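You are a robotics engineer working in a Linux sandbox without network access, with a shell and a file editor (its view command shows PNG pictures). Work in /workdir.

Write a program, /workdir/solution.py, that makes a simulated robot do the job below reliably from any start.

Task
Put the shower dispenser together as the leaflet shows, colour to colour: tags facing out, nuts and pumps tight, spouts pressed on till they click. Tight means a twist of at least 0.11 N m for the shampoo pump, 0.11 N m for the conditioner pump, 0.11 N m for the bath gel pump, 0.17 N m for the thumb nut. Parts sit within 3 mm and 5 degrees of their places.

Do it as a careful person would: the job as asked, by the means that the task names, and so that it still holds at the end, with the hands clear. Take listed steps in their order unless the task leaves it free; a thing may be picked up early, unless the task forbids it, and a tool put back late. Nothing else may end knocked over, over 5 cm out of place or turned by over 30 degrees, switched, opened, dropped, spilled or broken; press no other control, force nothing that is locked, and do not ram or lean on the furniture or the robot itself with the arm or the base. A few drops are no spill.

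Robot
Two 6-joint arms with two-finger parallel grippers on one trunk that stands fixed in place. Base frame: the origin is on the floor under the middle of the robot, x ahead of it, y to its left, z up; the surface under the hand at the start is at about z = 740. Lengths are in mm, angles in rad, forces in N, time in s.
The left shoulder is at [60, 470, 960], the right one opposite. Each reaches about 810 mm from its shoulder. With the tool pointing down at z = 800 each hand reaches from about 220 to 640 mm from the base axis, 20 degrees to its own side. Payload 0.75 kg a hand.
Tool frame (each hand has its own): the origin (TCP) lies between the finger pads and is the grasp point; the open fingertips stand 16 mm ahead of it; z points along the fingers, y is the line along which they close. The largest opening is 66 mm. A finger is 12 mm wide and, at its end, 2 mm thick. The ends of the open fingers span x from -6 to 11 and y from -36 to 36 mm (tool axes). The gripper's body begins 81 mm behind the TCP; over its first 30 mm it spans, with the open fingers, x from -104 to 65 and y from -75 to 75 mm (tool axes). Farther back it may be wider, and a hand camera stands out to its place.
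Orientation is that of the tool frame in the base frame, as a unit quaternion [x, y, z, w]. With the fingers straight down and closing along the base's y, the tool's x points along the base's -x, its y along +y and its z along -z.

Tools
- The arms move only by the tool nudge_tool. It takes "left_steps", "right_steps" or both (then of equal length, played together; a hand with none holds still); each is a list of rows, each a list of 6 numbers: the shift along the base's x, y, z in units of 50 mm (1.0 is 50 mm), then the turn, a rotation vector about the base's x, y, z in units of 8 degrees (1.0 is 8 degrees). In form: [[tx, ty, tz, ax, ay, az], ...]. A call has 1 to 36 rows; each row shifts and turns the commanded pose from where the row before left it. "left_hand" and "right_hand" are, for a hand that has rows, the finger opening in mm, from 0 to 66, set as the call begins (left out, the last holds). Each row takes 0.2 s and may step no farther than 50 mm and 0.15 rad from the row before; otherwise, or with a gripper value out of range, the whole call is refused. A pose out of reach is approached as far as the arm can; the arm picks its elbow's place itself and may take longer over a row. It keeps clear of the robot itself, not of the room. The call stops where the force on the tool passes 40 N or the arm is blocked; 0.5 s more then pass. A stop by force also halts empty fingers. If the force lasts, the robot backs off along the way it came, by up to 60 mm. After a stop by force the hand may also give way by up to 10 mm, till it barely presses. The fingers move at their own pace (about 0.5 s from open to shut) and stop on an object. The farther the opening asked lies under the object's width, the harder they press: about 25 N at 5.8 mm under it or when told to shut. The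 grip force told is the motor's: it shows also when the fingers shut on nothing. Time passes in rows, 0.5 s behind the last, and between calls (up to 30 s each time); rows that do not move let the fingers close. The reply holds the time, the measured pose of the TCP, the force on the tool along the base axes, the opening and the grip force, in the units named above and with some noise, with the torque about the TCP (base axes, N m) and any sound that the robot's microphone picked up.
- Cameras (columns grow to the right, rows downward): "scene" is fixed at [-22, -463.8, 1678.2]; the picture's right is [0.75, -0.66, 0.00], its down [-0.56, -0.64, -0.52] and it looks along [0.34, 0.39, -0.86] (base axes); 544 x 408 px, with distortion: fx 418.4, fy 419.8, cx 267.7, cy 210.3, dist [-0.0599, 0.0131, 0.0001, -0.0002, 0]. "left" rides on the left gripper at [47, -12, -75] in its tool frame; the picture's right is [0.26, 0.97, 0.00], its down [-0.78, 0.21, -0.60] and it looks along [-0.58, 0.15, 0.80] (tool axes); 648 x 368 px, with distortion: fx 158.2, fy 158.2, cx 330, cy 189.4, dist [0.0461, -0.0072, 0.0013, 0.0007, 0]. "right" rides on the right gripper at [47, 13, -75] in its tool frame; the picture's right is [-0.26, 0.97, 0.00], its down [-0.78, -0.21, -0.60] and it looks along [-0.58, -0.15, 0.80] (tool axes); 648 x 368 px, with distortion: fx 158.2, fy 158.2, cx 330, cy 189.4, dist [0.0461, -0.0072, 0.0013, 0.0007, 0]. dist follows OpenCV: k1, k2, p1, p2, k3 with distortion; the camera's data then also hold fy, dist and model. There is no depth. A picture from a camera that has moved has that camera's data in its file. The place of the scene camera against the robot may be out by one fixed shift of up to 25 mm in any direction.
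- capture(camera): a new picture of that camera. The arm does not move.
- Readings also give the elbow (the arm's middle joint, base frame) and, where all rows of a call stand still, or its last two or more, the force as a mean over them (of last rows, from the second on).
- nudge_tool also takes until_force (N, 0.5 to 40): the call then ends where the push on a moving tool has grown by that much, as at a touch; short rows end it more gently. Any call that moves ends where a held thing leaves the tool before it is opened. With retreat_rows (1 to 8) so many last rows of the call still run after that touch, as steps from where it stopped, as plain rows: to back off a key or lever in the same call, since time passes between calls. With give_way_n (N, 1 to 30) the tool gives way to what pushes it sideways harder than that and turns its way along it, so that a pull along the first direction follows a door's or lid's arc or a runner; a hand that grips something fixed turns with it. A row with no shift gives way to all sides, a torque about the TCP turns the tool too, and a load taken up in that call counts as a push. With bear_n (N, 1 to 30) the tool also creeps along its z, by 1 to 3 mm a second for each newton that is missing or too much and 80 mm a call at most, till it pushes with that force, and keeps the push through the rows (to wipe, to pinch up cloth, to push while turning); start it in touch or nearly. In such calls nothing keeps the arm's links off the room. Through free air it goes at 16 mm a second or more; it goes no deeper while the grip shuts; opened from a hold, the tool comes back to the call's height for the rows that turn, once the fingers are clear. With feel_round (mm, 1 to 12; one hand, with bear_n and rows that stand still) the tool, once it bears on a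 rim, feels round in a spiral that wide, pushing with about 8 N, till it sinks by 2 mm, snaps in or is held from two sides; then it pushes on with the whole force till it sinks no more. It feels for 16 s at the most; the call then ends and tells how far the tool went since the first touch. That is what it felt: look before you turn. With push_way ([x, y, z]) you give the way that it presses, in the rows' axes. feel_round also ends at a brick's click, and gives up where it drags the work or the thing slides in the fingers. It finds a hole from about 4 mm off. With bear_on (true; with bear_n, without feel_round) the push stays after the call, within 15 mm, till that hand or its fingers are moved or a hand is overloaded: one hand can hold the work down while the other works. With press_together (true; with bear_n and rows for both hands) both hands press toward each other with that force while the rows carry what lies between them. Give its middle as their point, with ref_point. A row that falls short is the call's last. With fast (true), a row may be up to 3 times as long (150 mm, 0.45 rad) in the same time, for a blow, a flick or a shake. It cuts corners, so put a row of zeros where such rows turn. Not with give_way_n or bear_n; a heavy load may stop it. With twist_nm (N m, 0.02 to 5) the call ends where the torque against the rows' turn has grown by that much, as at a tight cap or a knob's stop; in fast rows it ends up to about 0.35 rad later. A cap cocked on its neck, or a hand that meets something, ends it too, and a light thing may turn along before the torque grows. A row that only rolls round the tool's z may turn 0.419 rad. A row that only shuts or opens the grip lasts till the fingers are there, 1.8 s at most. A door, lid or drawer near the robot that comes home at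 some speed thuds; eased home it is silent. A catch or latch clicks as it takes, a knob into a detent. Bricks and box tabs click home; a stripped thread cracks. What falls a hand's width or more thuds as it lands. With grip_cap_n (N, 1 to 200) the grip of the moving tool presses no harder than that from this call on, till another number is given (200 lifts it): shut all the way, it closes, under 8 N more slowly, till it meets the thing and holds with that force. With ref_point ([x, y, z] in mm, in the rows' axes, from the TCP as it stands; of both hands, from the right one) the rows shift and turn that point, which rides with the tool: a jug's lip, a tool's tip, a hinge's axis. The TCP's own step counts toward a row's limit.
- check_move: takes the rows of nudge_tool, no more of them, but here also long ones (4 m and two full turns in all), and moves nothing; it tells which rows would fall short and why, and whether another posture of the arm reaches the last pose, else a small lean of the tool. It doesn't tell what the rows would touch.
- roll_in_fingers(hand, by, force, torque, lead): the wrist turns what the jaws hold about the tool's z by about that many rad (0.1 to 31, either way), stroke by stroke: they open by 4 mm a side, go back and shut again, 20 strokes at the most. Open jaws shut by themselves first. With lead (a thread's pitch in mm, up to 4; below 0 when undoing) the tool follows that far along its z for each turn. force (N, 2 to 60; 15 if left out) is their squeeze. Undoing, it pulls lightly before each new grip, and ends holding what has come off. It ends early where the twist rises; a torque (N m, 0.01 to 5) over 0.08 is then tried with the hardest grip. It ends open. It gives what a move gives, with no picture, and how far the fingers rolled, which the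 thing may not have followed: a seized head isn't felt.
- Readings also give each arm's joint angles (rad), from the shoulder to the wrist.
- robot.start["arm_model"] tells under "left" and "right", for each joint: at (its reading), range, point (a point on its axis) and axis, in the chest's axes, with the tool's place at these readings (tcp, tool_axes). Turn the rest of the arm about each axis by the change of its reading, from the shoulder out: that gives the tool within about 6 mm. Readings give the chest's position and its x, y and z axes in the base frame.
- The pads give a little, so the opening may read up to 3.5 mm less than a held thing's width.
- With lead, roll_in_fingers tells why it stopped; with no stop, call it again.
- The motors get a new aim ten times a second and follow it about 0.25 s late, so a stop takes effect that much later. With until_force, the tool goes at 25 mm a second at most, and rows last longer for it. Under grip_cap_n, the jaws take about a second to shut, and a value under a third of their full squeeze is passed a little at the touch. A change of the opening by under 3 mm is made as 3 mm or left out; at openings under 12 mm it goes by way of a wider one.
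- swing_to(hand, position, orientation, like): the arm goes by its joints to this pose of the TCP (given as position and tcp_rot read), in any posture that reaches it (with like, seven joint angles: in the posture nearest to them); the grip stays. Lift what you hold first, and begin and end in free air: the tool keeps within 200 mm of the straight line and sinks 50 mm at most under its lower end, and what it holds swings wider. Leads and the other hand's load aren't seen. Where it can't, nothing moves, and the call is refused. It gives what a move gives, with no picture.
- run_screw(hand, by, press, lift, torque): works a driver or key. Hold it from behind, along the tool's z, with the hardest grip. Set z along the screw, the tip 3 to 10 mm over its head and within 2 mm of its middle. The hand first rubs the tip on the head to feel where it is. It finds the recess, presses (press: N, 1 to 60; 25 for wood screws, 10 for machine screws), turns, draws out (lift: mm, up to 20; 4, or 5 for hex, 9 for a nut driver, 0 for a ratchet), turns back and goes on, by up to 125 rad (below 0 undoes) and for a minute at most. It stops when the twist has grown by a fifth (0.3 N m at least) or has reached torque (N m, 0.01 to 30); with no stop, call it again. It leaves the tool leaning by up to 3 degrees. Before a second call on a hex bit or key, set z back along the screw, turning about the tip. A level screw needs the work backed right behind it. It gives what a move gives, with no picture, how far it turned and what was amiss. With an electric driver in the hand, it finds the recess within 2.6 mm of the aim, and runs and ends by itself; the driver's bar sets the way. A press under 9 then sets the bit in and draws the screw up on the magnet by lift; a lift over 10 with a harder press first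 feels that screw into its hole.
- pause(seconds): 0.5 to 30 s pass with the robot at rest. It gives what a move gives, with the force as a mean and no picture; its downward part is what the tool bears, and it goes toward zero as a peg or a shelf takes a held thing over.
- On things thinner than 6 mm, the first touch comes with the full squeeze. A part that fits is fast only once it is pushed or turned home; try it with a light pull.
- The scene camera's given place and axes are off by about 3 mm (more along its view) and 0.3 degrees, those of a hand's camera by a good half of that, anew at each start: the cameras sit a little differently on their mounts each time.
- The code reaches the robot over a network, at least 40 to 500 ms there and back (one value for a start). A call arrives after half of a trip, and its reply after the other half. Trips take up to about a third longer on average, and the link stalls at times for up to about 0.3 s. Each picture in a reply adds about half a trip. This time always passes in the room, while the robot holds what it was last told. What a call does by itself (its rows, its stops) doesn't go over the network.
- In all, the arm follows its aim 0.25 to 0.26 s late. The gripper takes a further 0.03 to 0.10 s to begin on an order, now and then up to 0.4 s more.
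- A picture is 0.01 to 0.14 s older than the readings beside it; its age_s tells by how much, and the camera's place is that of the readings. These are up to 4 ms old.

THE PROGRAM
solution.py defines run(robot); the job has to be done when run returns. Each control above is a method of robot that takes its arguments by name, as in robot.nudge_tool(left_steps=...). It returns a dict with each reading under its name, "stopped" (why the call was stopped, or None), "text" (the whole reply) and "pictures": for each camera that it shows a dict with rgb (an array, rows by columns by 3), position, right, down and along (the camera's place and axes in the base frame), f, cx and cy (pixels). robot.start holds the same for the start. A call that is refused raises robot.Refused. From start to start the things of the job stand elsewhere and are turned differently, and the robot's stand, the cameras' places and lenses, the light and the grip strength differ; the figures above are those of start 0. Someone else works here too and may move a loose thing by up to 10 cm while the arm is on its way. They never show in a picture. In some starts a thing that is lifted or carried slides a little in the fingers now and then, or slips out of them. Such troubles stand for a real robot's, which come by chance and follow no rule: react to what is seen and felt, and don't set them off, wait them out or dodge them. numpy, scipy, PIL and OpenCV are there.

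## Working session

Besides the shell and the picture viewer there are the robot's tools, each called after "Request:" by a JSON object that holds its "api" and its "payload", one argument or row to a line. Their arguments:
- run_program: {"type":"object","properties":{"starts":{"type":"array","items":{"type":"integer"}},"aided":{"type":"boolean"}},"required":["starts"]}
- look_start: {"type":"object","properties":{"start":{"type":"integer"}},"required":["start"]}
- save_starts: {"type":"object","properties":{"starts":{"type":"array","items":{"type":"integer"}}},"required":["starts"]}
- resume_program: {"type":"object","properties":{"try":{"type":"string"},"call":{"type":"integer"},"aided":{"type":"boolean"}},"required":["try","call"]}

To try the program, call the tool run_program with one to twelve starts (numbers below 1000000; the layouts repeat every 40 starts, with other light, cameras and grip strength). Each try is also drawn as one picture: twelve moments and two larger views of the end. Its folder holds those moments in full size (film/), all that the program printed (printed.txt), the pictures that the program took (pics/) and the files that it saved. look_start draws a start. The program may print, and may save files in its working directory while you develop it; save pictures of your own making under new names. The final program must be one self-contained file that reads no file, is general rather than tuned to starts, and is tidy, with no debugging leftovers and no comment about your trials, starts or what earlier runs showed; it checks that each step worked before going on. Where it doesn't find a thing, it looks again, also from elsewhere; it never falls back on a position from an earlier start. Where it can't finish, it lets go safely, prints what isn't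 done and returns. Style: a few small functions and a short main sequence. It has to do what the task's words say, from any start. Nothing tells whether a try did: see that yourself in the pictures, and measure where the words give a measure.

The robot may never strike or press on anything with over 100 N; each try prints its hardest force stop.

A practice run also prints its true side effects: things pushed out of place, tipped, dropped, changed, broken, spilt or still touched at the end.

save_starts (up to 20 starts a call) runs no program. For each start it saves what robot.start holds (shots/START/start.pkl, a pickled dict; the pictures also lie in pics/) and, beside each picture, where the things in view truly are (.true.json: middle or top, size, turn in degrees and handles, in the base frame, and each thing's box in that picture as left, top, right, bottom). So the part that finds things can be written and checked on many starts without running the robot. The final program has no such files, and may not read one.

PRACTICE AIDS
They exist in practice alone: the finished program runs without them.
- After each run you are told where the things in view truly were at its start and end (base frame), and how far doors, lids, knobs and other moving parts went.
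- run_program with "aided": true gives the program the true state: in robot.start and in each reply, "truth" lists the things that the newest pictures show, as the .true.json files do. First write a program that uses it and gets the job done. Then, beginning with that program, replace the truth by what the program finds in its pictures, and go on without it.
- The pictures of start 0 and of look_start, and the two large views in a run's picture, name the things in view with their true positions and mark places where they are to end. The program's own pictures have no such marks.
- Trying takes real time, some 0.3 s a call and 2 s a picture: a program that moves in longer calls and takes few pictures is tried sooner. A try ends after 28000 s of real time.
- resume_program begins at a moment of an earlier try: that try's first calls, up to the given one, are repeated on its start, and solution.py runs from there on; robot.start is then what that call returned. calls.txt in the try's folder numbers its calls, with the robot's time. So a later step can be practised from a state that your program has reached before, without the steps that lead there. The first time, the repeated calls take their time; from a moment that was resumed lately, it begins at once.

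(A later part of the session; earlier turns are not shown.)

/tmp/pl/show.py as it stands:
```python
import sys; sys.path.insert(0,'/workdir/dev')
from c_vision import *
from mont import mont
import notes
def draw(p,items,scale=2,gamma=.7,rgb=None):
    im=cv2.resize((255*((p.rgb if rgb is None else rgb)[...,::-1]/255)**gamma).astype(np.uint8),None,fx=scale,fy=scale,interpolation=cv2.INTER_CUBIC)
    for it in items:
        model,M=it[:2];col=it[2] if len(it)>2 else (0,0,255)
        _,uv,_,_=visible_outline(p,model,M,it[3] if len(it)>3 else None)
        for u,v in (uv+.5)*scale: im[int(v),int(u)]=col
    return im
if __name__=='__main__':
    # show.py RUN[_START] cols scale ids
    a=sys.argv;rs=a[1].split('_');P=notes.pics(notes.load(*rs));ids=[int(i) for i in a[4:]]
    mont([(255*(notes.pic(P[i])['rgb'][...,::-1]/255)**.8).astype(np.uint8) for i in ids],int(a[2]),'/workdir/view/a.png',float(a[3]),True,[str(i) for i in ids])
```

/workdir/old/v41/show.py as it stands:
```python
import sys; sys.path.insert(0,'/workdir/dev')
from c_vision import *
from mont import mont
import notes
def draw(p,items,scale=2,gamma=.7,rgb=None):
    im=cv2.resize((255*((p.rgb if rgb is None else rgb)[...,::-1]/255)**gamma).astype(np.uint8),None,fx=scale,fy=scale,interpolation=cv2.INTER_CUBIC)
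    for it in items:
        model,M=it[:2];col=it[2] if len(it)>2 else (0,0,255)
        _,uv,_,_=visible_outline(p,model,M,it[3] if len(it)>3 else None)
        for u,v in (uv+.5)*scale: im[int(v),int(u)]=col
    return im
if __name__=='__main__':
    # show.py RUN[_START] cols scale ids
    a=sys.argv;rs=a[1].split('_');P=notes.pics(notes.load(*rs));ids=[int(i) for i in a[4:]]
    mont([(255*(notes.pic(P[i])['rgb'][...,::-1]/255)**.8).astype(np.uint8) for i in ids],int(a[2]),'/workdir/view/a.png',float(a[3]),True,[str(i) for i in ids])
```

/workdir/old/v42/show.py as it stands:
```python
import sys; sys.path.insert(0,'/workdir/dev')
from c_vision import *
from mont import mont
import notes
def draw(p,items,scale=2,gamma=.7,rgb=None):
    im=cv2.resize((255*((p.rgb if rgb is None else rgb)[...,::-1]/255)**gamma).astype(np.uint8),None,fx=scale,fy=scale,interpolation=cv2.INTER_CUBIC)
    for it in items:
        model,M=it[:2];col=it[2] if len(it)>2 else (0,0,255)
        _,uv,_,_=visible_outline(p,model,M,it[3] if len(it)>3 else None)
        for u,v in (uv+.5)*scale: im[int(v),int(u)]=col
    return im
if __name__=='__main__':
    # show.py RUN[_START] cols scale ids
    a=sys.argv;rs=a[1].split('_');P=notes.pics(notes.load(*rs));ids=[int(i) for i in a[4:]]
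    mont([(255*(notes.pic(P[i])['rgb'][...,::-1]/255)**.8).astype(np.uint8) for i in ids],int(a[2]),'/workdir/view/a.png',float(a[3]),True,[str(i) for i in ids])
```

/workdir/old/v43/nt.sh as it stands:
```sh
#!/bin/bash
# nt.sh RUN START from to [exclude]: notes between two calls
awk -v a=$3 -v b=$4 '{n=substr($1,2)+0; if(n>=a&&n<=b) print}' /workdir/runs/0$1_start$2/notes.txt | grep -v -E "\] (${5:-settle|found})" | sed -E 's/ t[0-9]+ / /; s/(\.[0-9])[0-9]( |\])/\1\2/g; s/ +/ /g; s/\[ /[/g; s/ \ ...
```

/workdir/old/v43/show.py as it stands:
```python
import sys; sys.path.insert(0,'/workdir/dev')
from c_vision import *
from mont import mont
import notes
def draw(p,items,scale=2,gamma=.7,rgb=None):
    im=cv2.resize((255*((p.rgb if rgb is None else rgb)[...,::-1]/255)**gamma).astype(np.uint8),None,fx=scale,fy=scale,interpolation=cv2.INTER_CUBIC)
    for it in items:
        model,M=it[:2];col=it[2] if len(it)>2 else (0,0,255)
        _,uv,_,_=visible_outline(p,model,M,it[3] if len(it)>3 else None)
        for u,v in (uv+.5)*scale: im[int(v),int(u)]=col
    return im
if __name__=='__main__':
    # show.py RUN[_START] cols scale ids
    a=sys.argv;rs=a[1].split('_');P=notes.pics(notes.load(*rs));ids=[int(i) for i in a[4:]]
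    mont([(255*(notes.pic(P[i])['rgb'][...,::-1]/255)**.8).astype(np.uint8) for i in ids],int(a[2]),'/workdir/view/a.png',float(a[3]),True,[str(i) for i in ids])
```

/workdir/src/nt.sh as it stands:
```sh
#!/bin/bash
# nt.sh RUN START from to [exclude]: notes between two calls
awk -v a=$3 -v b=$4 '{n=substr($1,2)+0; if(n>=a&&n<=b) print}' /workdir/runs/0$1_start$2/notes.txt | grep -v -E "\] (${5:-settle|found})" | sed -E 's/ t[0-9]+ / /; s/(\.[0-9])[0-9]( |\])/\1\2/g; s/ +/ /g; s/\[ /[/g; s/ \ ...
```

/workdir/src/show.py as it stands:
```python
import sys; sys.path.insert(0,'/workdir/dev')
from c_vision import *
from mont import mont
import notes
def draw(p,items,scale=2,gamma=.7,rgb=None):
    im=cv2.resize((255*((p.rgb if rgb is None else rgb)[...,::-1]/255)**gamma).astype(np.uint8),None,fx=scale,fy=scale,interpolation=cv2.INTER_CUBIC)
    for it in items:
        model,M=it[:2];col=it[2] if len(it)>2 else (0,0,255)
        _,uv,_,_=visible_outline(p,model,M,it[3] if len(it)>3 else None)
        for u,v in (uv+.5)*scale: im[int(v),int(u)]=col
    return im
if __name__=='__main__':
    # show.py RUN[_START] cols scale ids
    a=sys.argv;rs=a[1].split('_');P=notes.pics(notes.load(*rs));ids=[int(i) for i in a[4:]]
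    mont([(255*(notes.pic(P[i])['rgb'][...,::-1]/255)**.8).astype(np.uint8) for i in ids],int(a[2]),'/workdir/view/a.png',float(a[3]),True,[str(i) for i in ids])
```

```bash
cd /workdir/src && cat e_plan.py
```

```text
from d_arm import *  # DEV

# ---------------------------------------------------------------- keeping clear

GRIPPER_BLOCKS = ((-19, 19, -75.5, 75.5, -99, -78), (-36, 19, -21, 21, -135, -88), (-112, -60, -25, 25, -136, -94),
                  (-60, -36, -12, 12, -135, -114), (19, 66, -28, 28, -94, -69), (-32, 32, -32, 32, -200, -135))
ROBOT_BASE = (-300, 168, -650, 650, 0, 833, 0)
BASE_MARGIN, MARGIN = 11.0, np.array([0.1, 0.035, 0.1, 0.1, 0.08, 0.1])
PARKED_HAND = {"left": (120, 390, 390, 600, 1070, 1400, 0), "right": (120, 390, -600, -390, 1070, 1400, 0)}


def skin(corners, step=9.0):
    """Points all over the hull of some corners."""
    points = []
    for a, b, c in corners[ConvexHull(corners).simplices]:
        n = int(max(norm(a - b), norm(b - c), norm(c - a)) / step) + 1
        points += [a + (b - a) * i / n + (c - a) * j / n for i in range(n + 1) for j in range(n + 1 - i)]
    points = np.r_[corners, points]
    return points[np.unique((points / step * 1.3).round(), axis=0, return_index=True)[1]]


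@lru_cache(None)
def gripper_skin(opening):
    wedge = np.r_[box(-4, 9, 0, 2.5, 16, 16), box(26, 26, 6, 29, -43, -56), box(-29, -29, 6, 29, -50, -58), box(-19, 19, 7, 28, -76, -76)]
    pair = [skin((wedge + [0, opening / 2, 0]) * [1, s, 1], 6.0) for s in (-1, 1)]
    return np.vstack(pair + [skin(box(*block), 12.0) for block in GRIPPER_BLOCKS])


def in_reach(arm, tool):
    return norm(tool[:3, 3] - tool[:3, 2] * HAND - SHOULDER[arm.side]) < UPPER + FOREARM


def leaning(tool):
    return 1.2 * np.arccos(min(1, -tool[2, 2]))


class Room:
    """What a hand has to keep off: the robot itself, and some things, given as (thing, pose); and the x of the table's edge."""

    def __init__(self, poses, edge=0.0):
        self.poses, self.edge = poses, edge
        placed = [(np.eye(4), s) for s in (*PARKED_HAND.values(), ROBOT_BASE)]
        placed += [(pose, s) for thing, pose in poses for s in thing.solids]
        solids = np.array([s for _, s in placed], float)
        self.half, self.grown = (solids[:, 1:6:2] - solids[:, 0:6:2]) / 2, solids[:, 6]
        self.into = np.array([inv(pose @ shift(*c)) for (pose, _), c in zip(placed, solids[:, 0:6:2] + self.half)])
        self.strains = {}

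    def distances(self, points, which):
        into = self.into[which]
        out = np.maximum(abs(into[:, :3, :3] @ points.T + into[:, :3, 3:]) - self.half[which][:, :, None], 0) ** 2
        return np.sqrt(np.maximum(np.sqrt(out[:, 0] + out[:, 1]) - self.grown[which][:, None], 0) ** 2 + out[:, 2])

    def distance(self, points, side="left", cap=40.0):
        """How far each point is from the nearest solid, as far as one arm is concerned."""
        near = self.distances(points[::max(1, len(points) // 50)], slice(None)).min(1) < cap + 30
        near[list(PARKED_HAND).index(side)] = False
        return self.distances(points, near).min(0, initial=cap)

    def clearance(self, arm, q, opening, load=None):
        """How far the hand, the forearm and a load (points in the tool's frame) stay from everything.

        The fingertips count as farther off than they are, since they are meant to come close.
        """
        f = arm.calibration.trunk(arm.side) @ frames(arm.side, q + arm.calibration.bend(arm.side, q))
        hand = gripper_skin(2 * round(opening / 2))
        points = apply(f[6], hand)
        if points[:, 0].min() < ROBOT_BASE[1] + 50:
            over = np.maximum(apply(forward(arm.side, q), hand)[:, ::2] - ROBOT_BASE[1::4], 0)
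            if norm(over, axis=1).min() < BASE_MARGIN:
                return 0.0
        free = np.minimum(self.distance(points, arm.side, 30), points[:, 2] - TABLE)
        least = (free * np.interp(hand[:, 2], [-20, 5], [1, 5])).min()
        least = min(least, self.distance(np.linspace(f[2, :3, 3], f[3, :3, 3], 10), arm.side, 68).min() - 38)
        if load is not None:
            points = apply(f[6], load)
            least = min(least, self.distance(points, arm.side).min(), points[:, 2].min() - TABLE)
        return least

    def strain(self, arm, tool, opening, way):
        """What speaks against coming to a tool pose from `way` off; infinite where it cannot be done."""
        if not in_reach(arm, tool):
            return np.inf
        key = (arm.side, opening, (np.r_[tool.ravel(), way].round(2) + 0.0).tobytes())
        if key not in self.strains:
            self.strains[key], path, free = np.inf, [], np.inf
            for offset in (0 * way, way / 2, way, -3 * UP):
                path.append(arm.joints(shift(*offset) @ tool, MARGIN))
                if path[-1] is None or abs(path[-1] - path[0]).max() > 1.0:
                    return np.inf
            for q in path[:3]:
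                free = min(free, self.clearance(arm, q, opening))
                if free < 2.5:
                    return np.inf
            _, _, elbow, _, wrist, _ = np.min(path, 0)
            stretch = np.maximum(0, [path[0][1] - 1.1, 0.95 - path[0][2], 0.75 - elbow, 0.6 - wrist]) @ [40, 5, 8, 6]
            self.strains[key] = 12 / free + stretch + 0.15 * abs(path[0][[3, 5]]).sum() + leaning(tool)
        return self.strains[key]


def load_points(thing, pose):
    return apply(pose, thing.model.points[::max(1, len(thing.model.points) // 250)])


def home(arm, x=270):
    out = np.sign(SHOULDER[arm.side][1])
    return inverse(arm.side, shift(x, 500 * out, 1090) @ tool_down(-0.5 * out))


def ways_up(arm, q):
    """Stops that lead from some joint readings up into free air, ever higher."""
    yield [q]
    tool = forward(arm.side, q)
    for height in (45, 100, 170, 250):
        wrist = tool[:3, 3] - tool[:3, 2] * HAND - SHOULDER[arm.side] + height * UP
        inward = min(0, np.sqrt(max(598 ** 2 - wrist[2] ** 2, 150 ** 2)) - norm(wrist[:2])) * unit(wrist[:2])
        stop = inverse(arm.side, shift(*inward, height) @ tool)
        if stop is not None and abs(stop - q).max() < 1.8:
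            yield [q, np.clip(stop, JOINT_LOW + 0.03, JOINT_HIGH - 0.03)]


def wander(arm, trees, clear, tries):
    """Grow two trees of ways by random steps till they can be joined; gives the stops from one root to the other."""
    rng = np.random.default_rng(0)
    for k in range(tries):
        own, other = trees[k % 3 // 2], trees[1 - k % 3 // 2]
        way = own[rng.integers(len(own), size=2).max()]
        step = rng.normal(size=6) * np.repeat(rng.random(2) * [80, 0.5], 3)
        q = arm.joints(moved(arm.tool(way[-1]), step))
        if q is not None and abs(q - way[-1]).max() < 1.5 and clear([way[-1], q]):
            own += [way + up for up in islice(ways_up(arm, q), 0, None, 3) if clear(up)]
            meet = min(other, key=lambda way: norm(way[-1] - own[-1][-1]) * rng.uniform(1, 1.5))
            if clear([own[-1][-1], meet[-1]]):
                rest, stops = (own[-1] + meet[::-1])[::1 if own is trees[0] else -1], []
                while len(rest) > 1:
                    stops.append(rest[0])
                    rest = rest[max((j for j in range(2, len(rest)) if clear([rest[0], rest[j]])), default=1):]
                return stops + rest
    return None


def route(room, arm, start, goal, opening, thing=None, in_hand=None, tries=0):
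    """Joint readings, one a row, that lead clear of everything from start to goal; None if none are found."""
    load = None if thing is None else load_points(thing, in_hand)
    ends = [(forward(arm.side, q)[:3, 3], room.clearance(arm, q, opening, load)) for q in (start, goal)]
    upright = isinstance(thing, Refill) and max(tilt_of(forward(arm.side, q) @ in_hand) for q in (start, goal)) + 0.25

    @lru_cache(None)
    def leg(a, b, straight=False):
        if a > b:
            return leg(b, a) and leg(b, a)[::-1]
        rows, since = [np.array(a)], 0.0
        for q in arm.sweep(np.array(a), np.array(b), 10.5, straight) or [None]:
            if q is None or upright and tilt_of(forward(arm.side, q) @ in_hand) > upright:
                return None if straight else leg(a, b, True)
            at, free = forward(arm.side, q)[:3, 3], room.clearance(arm, q, opening, load)
            if free < min(12 if tries else 18, *(0.7 * own + 0.06 * norm(at - end) - 1 for end, own in ends)):
                return None
            since += 10.5
            if since >= min(42, 1.6 * free):
                rows, since = rows + [q], 0.0
        return rows + [np.array(b)] * (since > 0)

    def clear(stops):
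        return all(leg(tuple(a), tuple(b)) for a, b in zip(stops, stops[1:]))

    trees = [list(filter(clear, ways_up(arm, q))) for q in (start, goal)]
    ways = sorted(product(enumerate(trees[0]), enumerate(trees[1])), key=lambda pair: pair[0][0] + pair[1][0])
    ways = (out + middle + into[::-1] for middle, ((_, out), (_, into)) in product(([], [home(arm, 400)], [home(arm)]), ways))
    stops = next(filter(clear, ways), None) or wander(arm, trees, clear, tries)
    return stops and [q for a, b in zip(stops, stops[1:]) for q in leg(tuple(a), tuple(b))[1:]]


# ---------------------------------------------------------------- choosing hand and grip

Hold = namedtuple("Hold", "cost arm grip width pose way then", defaults=[None] * 3)
SET_DOWN = 6.5
WIDE, NARROW = 16, 10


def way_up(thing, pose, grip, ledges=()):
    """The rise from a grip that takes the fingers clear of the thing, and the thing clear of its ledges."""
    return UP * max(thing.top(pose) - pose[2] @ grip[:, 3] + 45, max(ledges, default=0) + 20)


def ranked(room, holds, spare):
    """Those of some holds that an open hand can come to, each with its strain added, the cheapest first."""
    queue = [(hold.cost + leaning(hold.pose @ hold.grip) + 0.4, False, k) for k, hold in enumerate(holds)]
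    heapify(queue)
    while queue:
        cost, final, k = heappop(queue)
        hold = holds[k]
        if final:
            yield hold._replace(cost=cost)
        else:
            strain = room.strain(hold.arm, hold.pose @ hold.grip, min(66, hold.width + spare), hold.way)
            if strain < np.inf:
                heappush(queue, (hold.cost + strain, True, k))


def all_holds(arms, thing):
    return [Hold(cost, arm, grip, width) for (cost, grip, width), arm in product(thing.grips, arms)]


def fresh_holds(arms, thing):
    """All holds of a thing; those like one that has been chosen again and again cost more."""
    def repeats(hold):
        return sum(old.arm is hold.arm and norm((old.grip - hold.grip)[:3, :3]) < 0.5 for old in thing.tried)
    return [hold._replace(cost=hold.cost + 1.5 * max(0, repeats(hold) - 1)) for hold in all_holds(arms, thing)]


def takes(room, holds, thing, pose):
    """Those of the holds by which a thing can be taken from a pose, from above or along the fingers.

    A grip is made a little shallower where the fingertips would meet what the thing lies on.
    """
    pose = shift(z=max(0, TABLE - thing.bottom(pose))) @ pose
    options = []
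    for hold, askew in product(holds, (0, *thing.askew) if thing.top(pose) < TABLE + 90 else [0]):
        tool = pose @ hold.grip @ PADS @ turn(0, askew * DEG) @ inv(PADS)
        if tool[2, 2] < -0.5 and in_reach(hold.arm, tool):
            half = min(66, hold.width + WIDE) / 2 + 2.5
            tips = apply(tool, box(-4, 9, -half, half, 16, 16)[::2]) + np.arange(7)[:, None, None] * UP
            free = np.minimum(room.distance(tips.reshape(-1, 3), cap=2).reshape(7, 4), tips[:, :, 2] - TABLE).min(1)
            for rise in np.flatnonzero(free > 0.9)[:1]:
                grip = inv(pose) @ shift(z=rise) @ pose @ hold.grip
                first = Hold(hold.cost + rise ** 2 / 16 + abs(askew) / 4, hold.arm, grip, hold.width, shift(z=rise) @ tool @ inv(grip), way_up(thing, pose, grip))
                options += [first] + [first._replace(cost=first.cost + 2, way=10 * UP - 55 * tool[:3, 2])] * int(tool[2, 2] > -0.95)
    return ranked(room, options, WIDE)


def puts(room, holds, thing, goal, ledges=()):
    """Those of the holds by which a thing can be put down at a goal, or in a pose that looks the same."""
    goals, ways = [goal @ spin for spin in thing.alike], [way_up(thing, goal, hold.grip, ledges) for hold in holds]
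    return ranked(room, [Hold(*hold[:4], pose, way, hold) for hold, way in zip(holds, ways) for pose in goals
                         if pose[2] @ hold.grip[:, 2] < 0.1], NARROW)


def free_spots(room, thing, rest, near):
    """Poses just above the bare table with room around them, those near to a point first."""
    rest = shift(*-apply(rest, thing.model.centre)[:2]) @ rest
    yaws = np.arange(0, 2 * np.pi / (len(thing.alike) if rest[2, 2] > 0.9 else 1), np.pi / 4)
    spots = []
    for x, y, yaw in product(range(225, 600, 35), range(-525, 526, 35), yaws):
        pose = on_table(x, y, yaw, SET_DOWN) @ rest
        points = load_points(thing, pose)[::10]
        free = min(room.distance(np.r_[points, points + 70 * UP], cap=60).min(), points[:, 0].min() - room.edge - 25)
        if free > 18:
            spots.append((np.hypot(x - near[0], 2 * (y - near[1])) / 2 - 3 * free, pose))
    return [pose for _, pose in sorted(spots, key=itemgetter(0))]


def usual_holds(arms, thing):
    return [hold for hold in all_holds(arms, thing) if hold.cost <= 2]


def set_downs(room, holds, thing, onward, near):
    """Ways to set a thing down on the table so that one of the onward holds can take it again, if possible upright."""
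    found = []
    for rest in (rest for rest in thing.rests if holds and onward and thing.bottom(rest) < 2):
        for k, spot in enumerate(free_spots(room, thing, rest, near)[:400] if not found else ()):
            for put in islice(puts(room, holds[:12], thing, spot), 1):
                found += [put._replace(cost=put.cost + take.cost + 3) for take in islice(takes(room, onward, thing, shift(z=-SET_DOWN) @ spot), 1)]
            if k > 40 and len(found) > 15:
                break
    return sorted(found, key=itemgetter(0))[:6]


def transfers(room, arms, holds, thing, goal):
    """Ways to bring a held thing to a goal, or else to a spot where it can be gripped anew, the best first."""
    def direct(some, count):
        firm = [hold._replace(cost=hold.cost + thing.shy * max(0, -hold.grip[2, 0])) for hold in some if hold.width > thing.firm - 6]
        return list(islice(puts(room, firm, thing, goal, thing.ledges), count))

    found = direct(holds, 6)
    if not found or found[0].cost > 11:
        onward = [put for hold in usual_holds(arms, thing) for put in direct([hold], 1)]
        found += set_downs(room, holds, thing, onward, (250, 0))
    return sorted(found, key=itemgetter(0))


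def best_stroke(room, arms, thing, place):
    """How to turn a part on its thread with the least ado: (worth, arm, grip, first angle, last angle)."""
    height, width = thing.hold
    angles, best = np.arange(-24, 25) * 15 * DEG, (0,)
    for lean, arm in product(range(0, 61, 6), arms):
        grip = shift(z=height + 3 * ramp(lean, 0, 30)) @ tool_down(0, lean * DEG) @ shift(z=-PADS[2, 3])
        low, last = None, None
        for angle in angles if best[0] < (6 if lean < 12 else 3.2) / (1 + lean / 40) else ():
            tool = place @ turn(2, angle) @ grip
            q = arm.joints(tool) if room.strain(arm, tool, width + NARROW, 30 * UP) < 8 else None
            low = angle if q is None or last is None or abs(q - last).max() > 0.6 else max(low, angle - 5.5)
            last = q
            best = max(best, ((angle - low) / (1 + lean / 40), arm, grip, angle, low), key=itemgetter(0))
    return best


# ---------------------------------------------------------------- making room


AWKWARD = 11.0
FOOTPRINT = np.array(list(product(np.linspace(-145, 145, 25), np.linspace(-55, 55, 10), [5.0])))


def covered(poses, part):
    """Whether one of some things lies on a part."""
    return Room(poses).distance(load_points(part, shift(z=12) @ part.pose)).min() == 0


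def take_cost(arms, poses, part):
    """How awkward it is to take a part from among some other things."""
    if covered([(thing, pose) for thing, pose in poses if isinstance(thing, Pump)], part):
        return 50.0
    return next(takes(Room(poses), all_holds(arms, part), part, part.pose), [99.0])[0]


def dragged(pose, point, pull):
    """The poses that the holder goes through when it is dragged by one of its points."""
    poses, count = [pose], int(norm(pull) / 14) + 1
    for _ in range(count):
        x, y, _ = poses[-1][:3, :3] @ point
        spin = (x * pull[1] - y * pull[0]) / count / (x * x + y * y + 140 ** 2)
        poses.append(moved(poses[-1], [pull[0] / count + spin * y, pull[1] / count - spin * x, 0, 0, 0, spin]))
    return poses


def remoteness(pose, parts):
    """How badly the places of some parts lie for the hands, with the holder at a pose. The plate is hard to hand over."""
    total = max(0, 270 - apply(pose, FOOTPRINT)[:, 0].min()) / 10
    for part in parts:
        far = [norm((pose @ part.place)[:2, 3] - shoulder[:2]) for shoulder in SHOULDER.values()]
        if isinstance(part, Plate) or len(parts) == 1:
            total += np.interp(far[int(part.pose[1, 3] < 0)], [560, 630, 1000], [0, 8, 160])
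        else:
            total += max(0, min(far) - 575) / (8 if isinstance(part, Nut) else 25)
    return total


def in_the_way(parts, way):
    """Those of some loose parts that the holder meets on a way, or comes too close to at its end."""
    passed, reached = (cKDTree(np.vstack([apply(pose, FOOTPRINT)[:, :2] for pose in poses])) for poses in (way, way[-1:]))
    spots = {part: load_points(part, part.pose)[::4, :2] for part in parts}
    return [part for part in parts if passed.query(spots[part])[0].min() < 7 or len(way) > 1 and reached.query(spots[part])[0].min() < 18]


def pulls(room, arms, holder, parts):
    """Ways to drag the holder, the best for fitting some parts first: (cost, hold, poses on the way)."""
    fixed = Room([(thing, pose) for thing, pose in room.poses if isinstance(thing, (Fixture, Plate))])
    free = min(14, fixed.distance(apply(holder.pose, FOOTPRINT)).min() - 1)
    loose = [thing for thing, _ in room.poses if thing.place is not None and thing.seat is None]
    holds = {(hold.arm, round(hold.grip[0, 3] / 100)): hold for hold in list(takes(room, all_holds(arms, holder), holder, holder.pose))[::-1]}
    queue = []
    for length, angle, hold in product((30, 60, 90, 130, 180), range(0, 360, 20), holds.values()):
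        way = dragged(holder.pose, hold.grip[:3, 3], apply(turn(2, angle * DEG), (length, 0, 0)))
        if apply(way[-1], FOOTPRINT)[:, 0].min() > room.edge + 30:
            heappush(queue, (remoteness(way[-1], parts) + 3 + length / 150 + hold.cost / 5, False, len(queue), hold, way))
    while queue:
        cost, final, k, hold, way = heappop(queue)
        if final:
            yield cost, hold, way
        elif all(fixed.distance(apply(pose, FOOTPRINT)).min() > free for pose in way) and can_drag(room, holder, hold, way):
            heappush(queue, (cost + 3 * len(in_the_way(loose, way)), True, k, hold, way))


def can_drag(room, thing, hold, way):
    """Whether a hand can go along with a thing and what sits on it."""
    def then(step):
        return Room([(other, step @ pose if other is thing or thing.seat is not None and other.seat is not None else pose) for other, pose in room.poses])
    return all(then(pose @ inv(way[0])).strain(hold.arm, pose @ hold.grip, hold.width + NARROW, hold.way) < 9 for pose in way[:0:-3])


def slides(room, arms, stand, goals):
    """For those of some poses to which a hand can slide the pump stand: (hold, poses on the way)."""
    holds = list(islice(takes(room, all_holds(arms, stand), stand, stand.pose), 30))
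    for way in ([stand.pose, *line(stand.pose, goal, 12)] for goal in goals):
        yield from islice(((hold, way) for hold in holds if can_drag(room, stand, hold, way)), 1)


def stand_shifts(room, arms, stand, part):
    """Ways to slide the pump stand aside, so that a part is easier to take: (cost, hold, poses on the way)."""
    others = [(thing, pose) for thing, pose in room.poses if thing not in (stand, part)]
    around, found = Room([*others, (part, part.pose)]), []
    goals = [moved(stand.first_pose, [*apply(turn(2, angle * DEG), (length, 0, 0)), 0, 0, yaw * DEG])
             for (length, yaw), angle in product(((35, 0), (35, 18), (35, -18), (75, 0), (120, 0)), range(0, 360, 30))]
    for hold, way in slides(room, arms, stand, goals):
        touches = [(around.distance(load_points(stand, pose)) < 4).sum() for pose in way]
        cost = max(touches) - touches[0] + norm(gap(stand.first_pose, way[-1]) * [1, 1, 0, 0, 0, 100]) / 20
        found.append((take_cost(arms, [*others, (stand, way[-1])], part) + cost, hold, way))
    return sorted(found, key=itemgetter(0))
```

```bash
cd /workdir/src && export OMP_NUM_THREADS=1 && python3 show.py 50_182 2 1.3 57 59 && cat tk.py && python3 tk.py 50 182 209 "shampoo tag"
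```

```text
# tk.py RUN START CALL name: why a part cannot be moved
from why import *
from top import top,mont
run,s,n,name=sys.argv[1:5];b=pickle.load(open(glob.glob(f'/workdir/runs/0{run}_start{s}/?k_{n}.pkl')[0],'rb'))[0]
for p in b.loose_parts():
    if name in p.name: why(b,p);print('blockers',[t.name for t in blockers(b,p)],'alone',take_cost(b.arms,[],p))
mont([top(b.known(),.7)],1,'/workdir/view/a.png',1,True,[s])
shampoo tag [267.64 375.39 744.12 -88.28  22.85 -24.06] takes 0 [] puts [('l', np.float64(0.8)), ('l', np.float64(1.0)), ('l', np.float64(1.0))] 0.1
blockers [] alone 6.453867419739806
```

View /workdir/view/a.png

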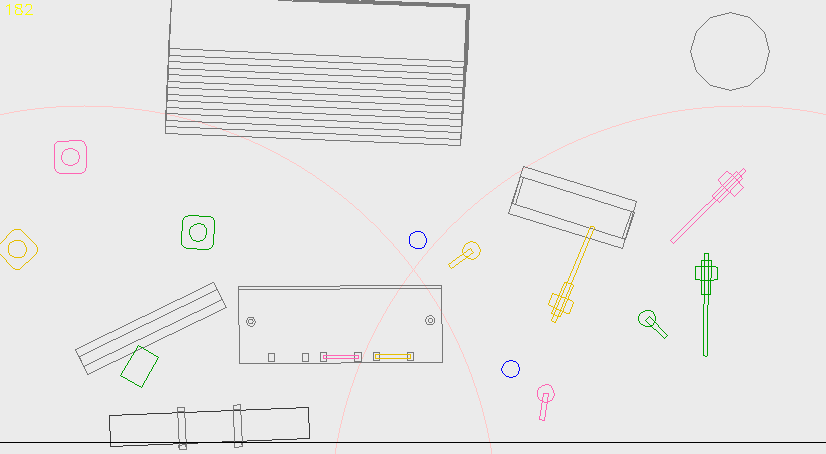

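```bash
cd /workdir/src && cat slips.py; cat notes.py | head -80; for d in ../runs/04[1-9]_* ../runs/05*; do if grep -q "left the tool" $d/notes.txt 2>/dev/null; then p=$(awk '/=====/{p=$0} /STOPPED.*left the tool/{print p; exit}' $d/notes.txt | sed -E 's/.*===== //; s/ real.*//'); echo "$(basename $d) $p: $(grep -c 'STOPPED.*left the tool' $d/notes.txt) $(grep -m1 'STOPPED.*left the tool' $d/notes.txt | cut -c1-50) | $(head -c 70 $d/printed.txt)"; fi; done
```

```text
from data import *
import glob,sys
N=0
for d in sorted(glob.glob('/workdir/runs/0*_start*/log.pkl')):
    run,s=d.split('/')[-2].split('_start')
    if int(run)<int(sys.argv[1]): continue
    N+=1
    if 'left the tool' not in open(d.replace('log.pkl','notes.txt')).read(): continue
    L=notes.load(run,s);T=open(d.replace('log.pkl','notes.txt')).read().split('\n')
    for k,l in enumerate(L):
        if 'left the tool' in str(l['r'].get('stopped')):
            side='left' if 'left_steps' in l['kw'] else 'right'
            pre=[t for t in T if t.startswith('[') and int(t[1:].split()[0])<=l['n']]
            ch=[t for t in pre if ' chose ' in t][-1].split('chose ')[1];name=ch.split(' '+side)[0];g=[t for t in pre if ' grasp ' in t][-1]
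            end=[t for m in L[k+3:k+40] for t in tl(m['r'].get('truth')) if t['name']==name][:1]
            print(run,s,l['n'],name,'dt',round(l['r']['time']-float(g.split()[1][1:])),'calls',l['n']-int(g[1:].split()[0]),np.round(l['r'][side+'_position']),[(t['centre'],t['tilt']) for t in end])
print(N)
import numpy as np,time
np.set_printoptions(precision=2,suppress=True,linewidth=200)
STATE=dict(f=None,t=0,n=0,pic=-1)
def note(*a):
    s=' '.join(f'{x:.2f}' if isinstance(x,(float,np.floating)) else str(x) for x in a)
    if STATE['f']: print(f"[{STATE['n']} t{STATE['t']:.0f} p{STATE['pic']}]",s,file=STATE['f'],flush=True)
    else: print(s)
import pickle
class Logged:
    """wraps the robot; every call and its reply go to log.pkl"""
    def __init__(s,robot):
        s._r=robot;s.start=robot.start;s.Refused=robot.Refused;s.f=open('log.pkl','wb');STATE['f']=open('notes.txt','w');s.truth={}
        s._keep('start',{},robot.start)
    def _keep(s,name,kw,r):
        import cv2
        STATE['t']=r.get('time',STATE['t'])
        if name=='capture': STATE['pic']+=1
        out={k:v for k,v in r.items() if k not in('pictures','arm_model')}
        if name=='capture': out['pictures']={c:{**p,'rgb':cv2.imencode('.png',p['rgb'],[cv2.IMWRITE_PNG_COMPRESSION,1])[1]} for c,p in r['pictures'].items()}
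        pickle.dump(dict(name=name,kw=kw,r=out,n=STATE['n'],extra=STATE.pop('extra',None)),s.f);s.f.flush()
        s.last=r
    def __getattr__(s,name):
        def call(**kw):
            r=getattr(s._r,name)(**kw);STATE['n']+=1;s._keep(name,kw,r);return r
        return call
def load(run,start=None):
    import glob,cv2
    f=open(glob.glob(f'/workdir/runs/{int(run):03d}_start{"*" if start is None else start}/log.pkl')[0],'rb');L=[]
    try:
        while 1: L.append(pickle.load(f))
    except Exception: pass
    return L
def pics(L):
    out=[];r=None
    for l in L:
        if 'time' in l['r'] and 'left_position' in l['r']: r=l['r']
        if l['name']=='capture': c=l['kw']['camera'];out.append(dict(cam=c,raw=l['r']['pictures'][c],r=r,truth=l['r'].get('truth'),n=l['n'],extra=l['extra']))
    return out
def pic(s):
    import cv2
    return {**s['raw'],'rgb':cv2.imdecode(s['raw']['rgb'],1)}
OFF={'holder':(0,0,69),'refill':(0,0,69),'tag':(0,0,17),'plate':(0,0,3),'nut':(0,0,6),'pump':(0,0,-37),'spout':(0,-13,10)}
def compare(bench,thing,pose):
    """truth minus estimate, in the holder's frame"""
    from a_kin import apply,on_table,inv,DEG,yaw_of
    T=bench.robot.last.get('truth');T=T['things'] if isinstance(T,dict) else (T or [])
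    for t in T:
        if t['name']=='dispenser holder': STATE['H']=on_table(*t['centre'][:2],t['yaw']*DEG)
    c=[t for t in T if t['name']==thing.name]
    if not c or 'H' not in STATE: return ''
    L=inv(bench.calibration.holder())@pose;e=apply(L,OFF[thing.name.split()[-1]]);t=min(c,key=lambda t:np.linalg.norm(apply(inv(STATE['H']),t['centre'])-e))
    return f"TRUE {(apply(inv(STATE['H']),t['centre'])-e).round(1)} yaw {(t['yaw']-(yaw_of(STATE['H'])+yaw_of(L))/DEG+180)%360-180:.0f} tilt {t['tilt']}"
def checkpoint(bench,part):
    r=bench.robot;bench.robot=None
    for a in bench.arms: a.robot=None
    pickle.dump((bench,STATE.get('H')),open(f"{'ck' if part else 'tk'}_{STATE['n']}.pkl",'wb'));bench.robot=r
    for a in bench.arms: a.robot=r
    if part: note('=====',part.name,'real',round(time.time()-T0))
T0=time.time()
def where(robot,name):
    from a_kin import apply,inv
    T=robot.last.get('truth');T=T['things'] if isinstance(T,dict) else (T or [])
    return ' '.join(f"<{apply(inv(STATE['H']),t['centre']).round()} t{t['tilt']}>" for t in T if t['name']==name)
043_start44 lock plate: 2 [209 t370 p53] STOPPED stopped in row 7 (left hand | 
043_start46 bath gel pump: 1 [594 t1064 p88] STOPPED stopped in row 6 (right ha | 
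043_start71 conditioner refill: 2 [177 t300 p46] STOPPED stopped in row 5 (left hand | 
045_start106 conditioner refill: 1 [180 t276 p51] STOPPED stopped in row 13 (left han | Stopped: no hand can move the conditioner refill. Not done: shampoo re
045_start107 shampoo pump: 1 [704 t1538 p111] STOPPED stopped in row 1 (right h | Stopped: the shampoo pump is not to be seen. Not done: shampoo pump, s
045_start41 shampoo refill: 2 [157 t326 p45] STOPPED stopped in row 8 (left hand | 
045_start91 holder: 1 [143 t362 p37] STOPPED stopped in row 1 (left hand | 
046_start142 thumb nut: 1 [411 t685 p83] STOPPED stopped in row 2 (left hand | 
050_start119 thumb nut: 1 [330 t590 p72] STOPPED stopped in row 17 (right ha | Stopped: the thumb nut is not to be seen. Not done: thumb nut, shampoo
050_start122 shampoo pump: 1 [430 t908 p83] STOPPED stopped in row 4 (right han | 
050_start151 thumb nut: 1 [479 t1014 p84] STOPPED stopped in row 4 (left han | 
050_start154 lock plate: 1 [576 t1157 p144] STOPPED stopped in row 5 (left ha | 
050_start182 shampoo tag: 1 [163 t298 p55] STOPPED stopped in row 14 (left han | Stopped: no hand can move the shampoo tag. Not done: shampoo tag, sham
050_start189 thumb nut: 1 [339 t624 p75] STOPPED stopped in row 5 (right han | 
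```

```bash
cd /workdir/src && export OMP_NUM_THREADS=1; python3 slips.py 30; ./nt.sh 50 119 322 345 'settle|learn|edges'; python3 show.py 50_119 2 1.3 73 74 75 76
```

```text
033 3 218 lock plate dt 6 calls 4 [282. 236. 910.] [([277.0, 266.0, 755.0], 0)]
036 40 145 conditioner refill dt 2 calls 1 [348. 162. 899.] [([344.0, 167.0, 809.0], 0)]
039 16 719 bath gel pump dt 146 calls 63 [547. -20. 890.] [([567.0, -15.0, 848.0], 5)]
039 90 345 thumb nut dt 155 calls 82 [501. -37. 772.] [([487.0, -33.0, 746.0], 0)]
040 76 164 conditioner refill dt 2 calls 1 [511. 165. 887.] [([507.0, 172.0, 809.0], 0)]
040 77 94 conditioner tag dt 6 calls 3 [398. -31. 830.] [([349.0, -30.0, 742.0], 90)]
040 79 144 bath gel refill dt 2 calls 1 [478. 436. 899.] [([461.0, 435.0, 809.0], 0)]
043 44 209 lock plate dt 5 calls 3 [399. 325. 931.] [([322.0, 381.0, 755.0], 0)]
043 44 442 bath gel pump dt 6 calls 3 [ 358. -128.  887.] [([400.0, -197.0, 751.0], 83)]
043 46 594 bath gel pump dt 2 calls 1 [ 388. -347.  821.] [([339.0, -333.0, 760.0], 93)]
043 71 177 conditioner refill dt 1 calls 1 [597. 148. 891.] [([594.0, 144.0, 809.0], 0)]
043 71 387 thumb nut dt 2 calls 3 [ 497. -278.  797.] [([543.0, 99.0, 873.0], 0)]
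045 106 180 conditioner refill dt 6 calls 3 [498.  98. 938.] [([525.0, 50.0, 805.0], 71)]
045 107 704 shampoo pump dt 58 calls 27 [366. -52. 923.] [([372.0, 2.0, 903.0], 51)]
045 41 157 shampoo refill dt 2 calls 1 [346. 504. 920.] [([283.0, 561.0, 763.0], 90)]
045 41 347 thumb nut dt 2 calls 1 [ 331. -533.  801.] [([327.0, -532.0, 746.0], 0)]
045 91 143 thumb nut dt 4 calls 3 [498.  -4. 806.] [([319.0, -264.0, 746.0], 0)]
046 142 411 thumb nut right 3.65 24 [342.38 -23.37 873.5 ] 16.00 0 dt 120 calls 64 [336. -37. 896.] []
050 119 330 thumb nut dt 6 calls 3 [ 400. -130.  938.] [([367.0, 101.0, 873.0], 0)]
050 122 430 shampoo pump dt 39 calls 23 [376.  77. 899.] [([400.0, 76.0, 848.0], 6)]
050 151 479 thumb nut dt 314 calls 129 [586. 110. 896.] [([595.0, 108.0, 873.0], 0)]
050 154 576 lock plate dt 4 calls 3 [336. 182. 906.] [([322.0, 203.0, 755.0], 0)]
050 182 163 shampoo tag dt 6 calls 3 [293. 161. 828.] [([285.0, 387.0, 745.0], 85)]
050 189 339 thumb nut dt 2 calls 1 [ 430. -492.  798.] [([429.0, -493.0, 746.0], 0)]
108
[327 p71] grasp 24 23.8 33.6 [0.9 -0.2 0.9 0.1 0.3 -0.0]
[329 p72] in hand thumb nut [-0.4 -0.1 -0.2 -0. 0.2 -0.]
[330 p72] STOPPED stopped in row 17 (right hand): the held thing left the tool
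[330 p72] TROUBLE the right arm was stopped: stopped in row 17 (right hand): the held thing left the tool
```

View /workdir/view/a.png

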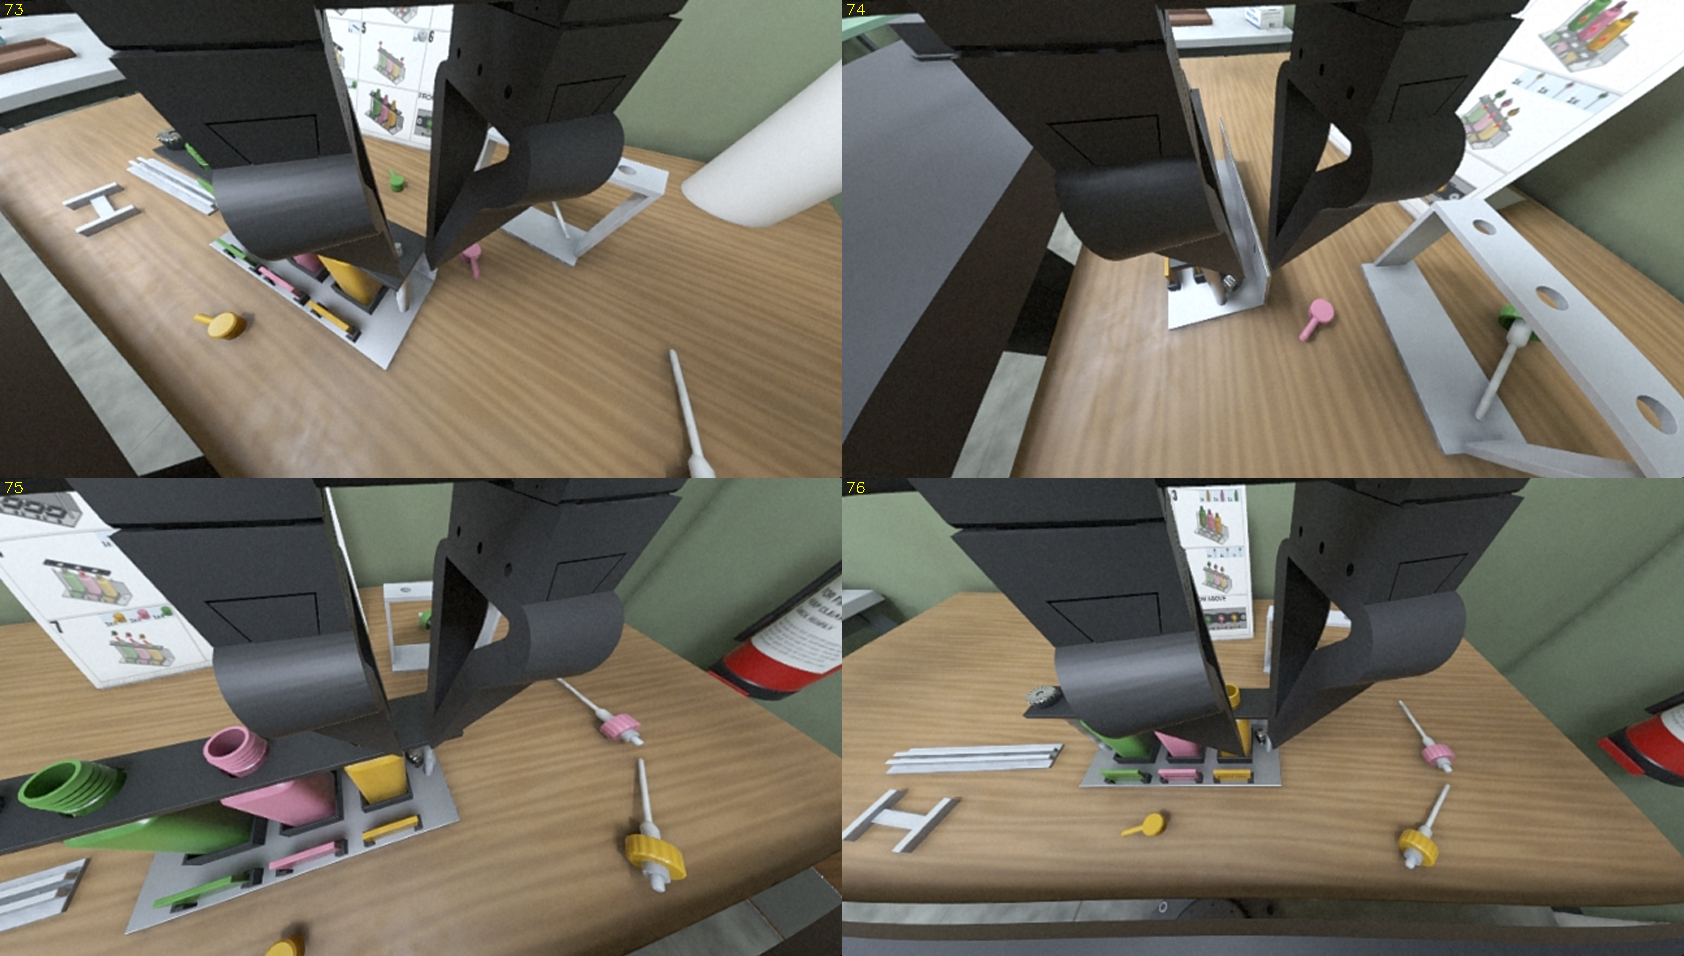

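```bash
cd /workdir/src && ./nt.sh 50 120 645 668 'settle|learn|edges|press|sink'; echo; ./nt.sh 50 150 672 690 'settle|learn|edges|press|sink'; echo; ./nt.sh 50 158 712 790 'settle|learn|edges|press'
```

```text
[645 p114] in hand bath gel spout [0. 0.0 -0.1 0.0 0.4 -0.0]
[645 p114] passed 0.7 TRUE [-0.5 0.1 0.4] yaw 3 tilt 4
[645 p114] yaw -0.2 TRUE [-0.5 0.1 0.4] yaw 3 tilt 4
[649 p114] placed TRUE [0.5 -0.2 0.] yaw 3 tilt 0
[651 p115] spout angle 1.0 TRUE [0.5 -0.2 0.] yaw 3 tilt 0
[651 p115] ===== shampoo spout real 1227
[651 p115] chose shampoo spout right 4.9 24 [313.6 21.9 898.] 0.0 0
[653 p116] locate shampoo spout 0.9 98 [2.0 -0.6 0.3 -0.0 -0.0 -0.0] TRUE [-3. -0.5 -1.5] yaw 0 tilt 0
[658 p116] grasp 24 22.4 33.0 [0.3 -0.3 -0.1 0.0 -0.0 0.0]
[660 p117] in hand shampoo spout [-1.0 -0.0 1.1 0.1 -8.9 -2.0]
[660 p117] TROUBLE the right arm finds no clear way
[661 p117] chose shampoo spout right 6.4 23.9 [304.2 -184.2 746.5] 8.9 0
[664 p117] set down [1.4 0.8 0.8 -0.2 -0.4 -0.0]
[666 p117] chose shampoo spout right 2.4 24 [313.6 21.9 898.] 16.0 0
[668 p118] locate shampoo spout 0.8 76 [-2.7 2.0 0.0 -0.0 0. -0.5] TRUE [-0.6 -0.1 -0.8] yaw -0 tilt 0

[678 p113] grasp 24 22.4 33.1 [-0.9 1.0 -0.4 -0.2 -0.2 0.5]
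[680 p114] in hand shampoo spout [0.7 0.0 0.2 -0.1 -6.1 3.1]
[680 p114] TROUBLE the left arm finds no clear way
[681 p114] chose shampoo spout left 5.4 23.9 [295. 196.9 746.5] 6.1 0
[684 p114] set down [-0.3 -1.3 -0.4 0.0 -0.2 -0.2]
[686 p114] chose shampoo spout left 1.8 24 [457.8 94.6 898.] 0.0 0
[688 p115] locate shampoo spout 0.9 104 [-1.7 0.4 0.9 -0.0 -0.0 2.3] TRUE [-0.2 1.5 -0.5] yaw -0 tilt 0

[712 p115] STOPPED stopped in row 5 (right hand): the torque grew by the amount asked
[712 p115] stroke 0.1 True 30.7 [0.3 1.1 -1.4 -0.1 -0.5] [-0.04, 0.15, -0.0] 
[713 p115] screwed 2.0 TRUE [0.1 0.6 0.] yaw -94 tilt 0
[714 p115] ===== shampoo spout real 1461
[714 p115] chose shampoo spout right 5.2 24 [420.5 79.2 898.] 32.0 0
[716 p116] locate shampoo spout 0.9 93 [0.7 -2.3 0.5 0. 0.0 0.5] TRUE [0.9 1.3 -1.6] yaw 1 tilt 0
[720 p116] grasp 24 22.4 33.5 [0.4 -1.0 0.6 0.1 -0.2 0.1]
[722 p117] in hand shampoo spout [-0.1 0.1 1.4 3.4 3.8 -6.0]
[722 p117] TROUBLE the right arm finds no clear way
[723 p117] chose shampoo spout right 8.1 23.9 [295. -13.0 746.5] 28.1 0
[726 p117] set down [-0.4 0.6 -1.1 0.0 0. -0.0]
[728 p117] chose shampoo spout left 3.1 24 [420.5 79.2 898.] 8.0 0
[731 p118] locate shampoo spout 0.7 70 [0.5 2.0 0.2 0.0 0. -2.2] TRUE [1.8 0.4 0.9] yaw -1 tilt 0
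[736 p118] grasp 24 22.4 32.5 [-0.4 0.3 1.4 -0.0 0.0 0.0]
[738 p119] in hand shampoo spout [-4.8 0.2 5.6 -0.8 -7.9 4.1]
[740 p120] in hand shampoo spout [2.0 -0.1 -0.7 0.5 -5.9 -1.7]
[740 p120] hover TRUE [-1. 2.9 2.4] yaw 3 tilt 9
[747 p120] sink [1.5 -1.5 6.4 -0.2 -0.6 -0.1]
[748 p120] raked 0.7 [0.5 -2.2 6.6 -0.5 -0.0 0.1]
[749 p120] sink [0.7 -1.4 6.3 -0.3 -0.3 0.1]
[750 p120] raked 1 [2.0 -1.3 7.0 -0.2 -0.3 0.1]
[751 p120] sink [0.4 -1.1 6.7 -0.6 -0.3 0.1]
[752 p120] raked 1.3 [2.8 -3.5 7.0 -0.3 -0.4 -0.2]
[753 p120] sink [1.3 -1.3 6.8 -0.6 -0.6 0.1]
[754 p120] raked 0.7 [0.8 -1.5 6.7 -0.1 -0.5 -0.2]
[755 p120] sink [1.6 -0.3 6.5 -0.6 -0.5 0.0]
[756 p120] raked 1.7 [2.0 -4.1 6.3 -0.4 0.1 -0.1]
[757 p120] sink [1.3 -3.1 5.8 -1.0 -0.6 -0.2]
[757 p120] TROUBLE the shampoo spout does not go in
[758 p120] chose shampoo spout left 1.1 23.6 [420.5 79.9 898.] 21.9 0
[760 p121] in hand shampoo spout [-0.1 -0.0 -0.1 0.6 16.3 -2.8]
[760 p121] hover TRUE [-0.3 0.8 6.3] yaw -1 tilt 10
[768 p121] sink [1.5 -1.4 4.0 -0.4 -0.5 -0.1]
[769 p121] raked 0.7 [-0.4 -3.0 4.2 -0.4 0.0 0.0]
[770 p121] sink [1.0 -0.8 4.3 -0.5 -0.3 0.1]
[771 p121] raked 1 [1.6 -1.3 4.2 -0.4 -0.1 -0.]
[772 p121] sink [2.2 -0.9 4.1 -0.6 -0.6 0.0]
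[773 p121] raked 1.3 [1.9 -2.3 4.8 -0.3 -0.4 -0.1]
[774 p121] sink [0.7 -0.4 4.5 -0.5 -0.5 0.0]
[775 p121] raked 0.7 [2. -0.5 4.4 -0.2 -0.0 -0.1]
[776 p121] sink [2.6 0.4 4.0 -0.5 -0.8 0.1]
[777 p121] raked 1.7 [3.6 -3.5 4.8 -0.2 -0.1 0.4]
[778 p121] sink [1.5 0.2 4.0 -0.4 -0.5 0.1]
[778 p121] TROUBLE the shampoo spout does not go in
[779 p121] chose shampoo spout left 4.2 23.6 [530.7 359.2 746.5] 5.6 0
[782 p121] set down [1.0 0.1 -3.4 0.3 -0.2 -0.3]
[784 p121] chose shampoo spout left 1.5 24 [420.6 80.1 898.] 0.0 0
[786 p122] locate shampoo spout 0.9 95 [-1.2 0.8 1.1 -0.0 -0. -0.3] TRUE [-0.1 0.4 2.3] yaw -0 tilt 0
```

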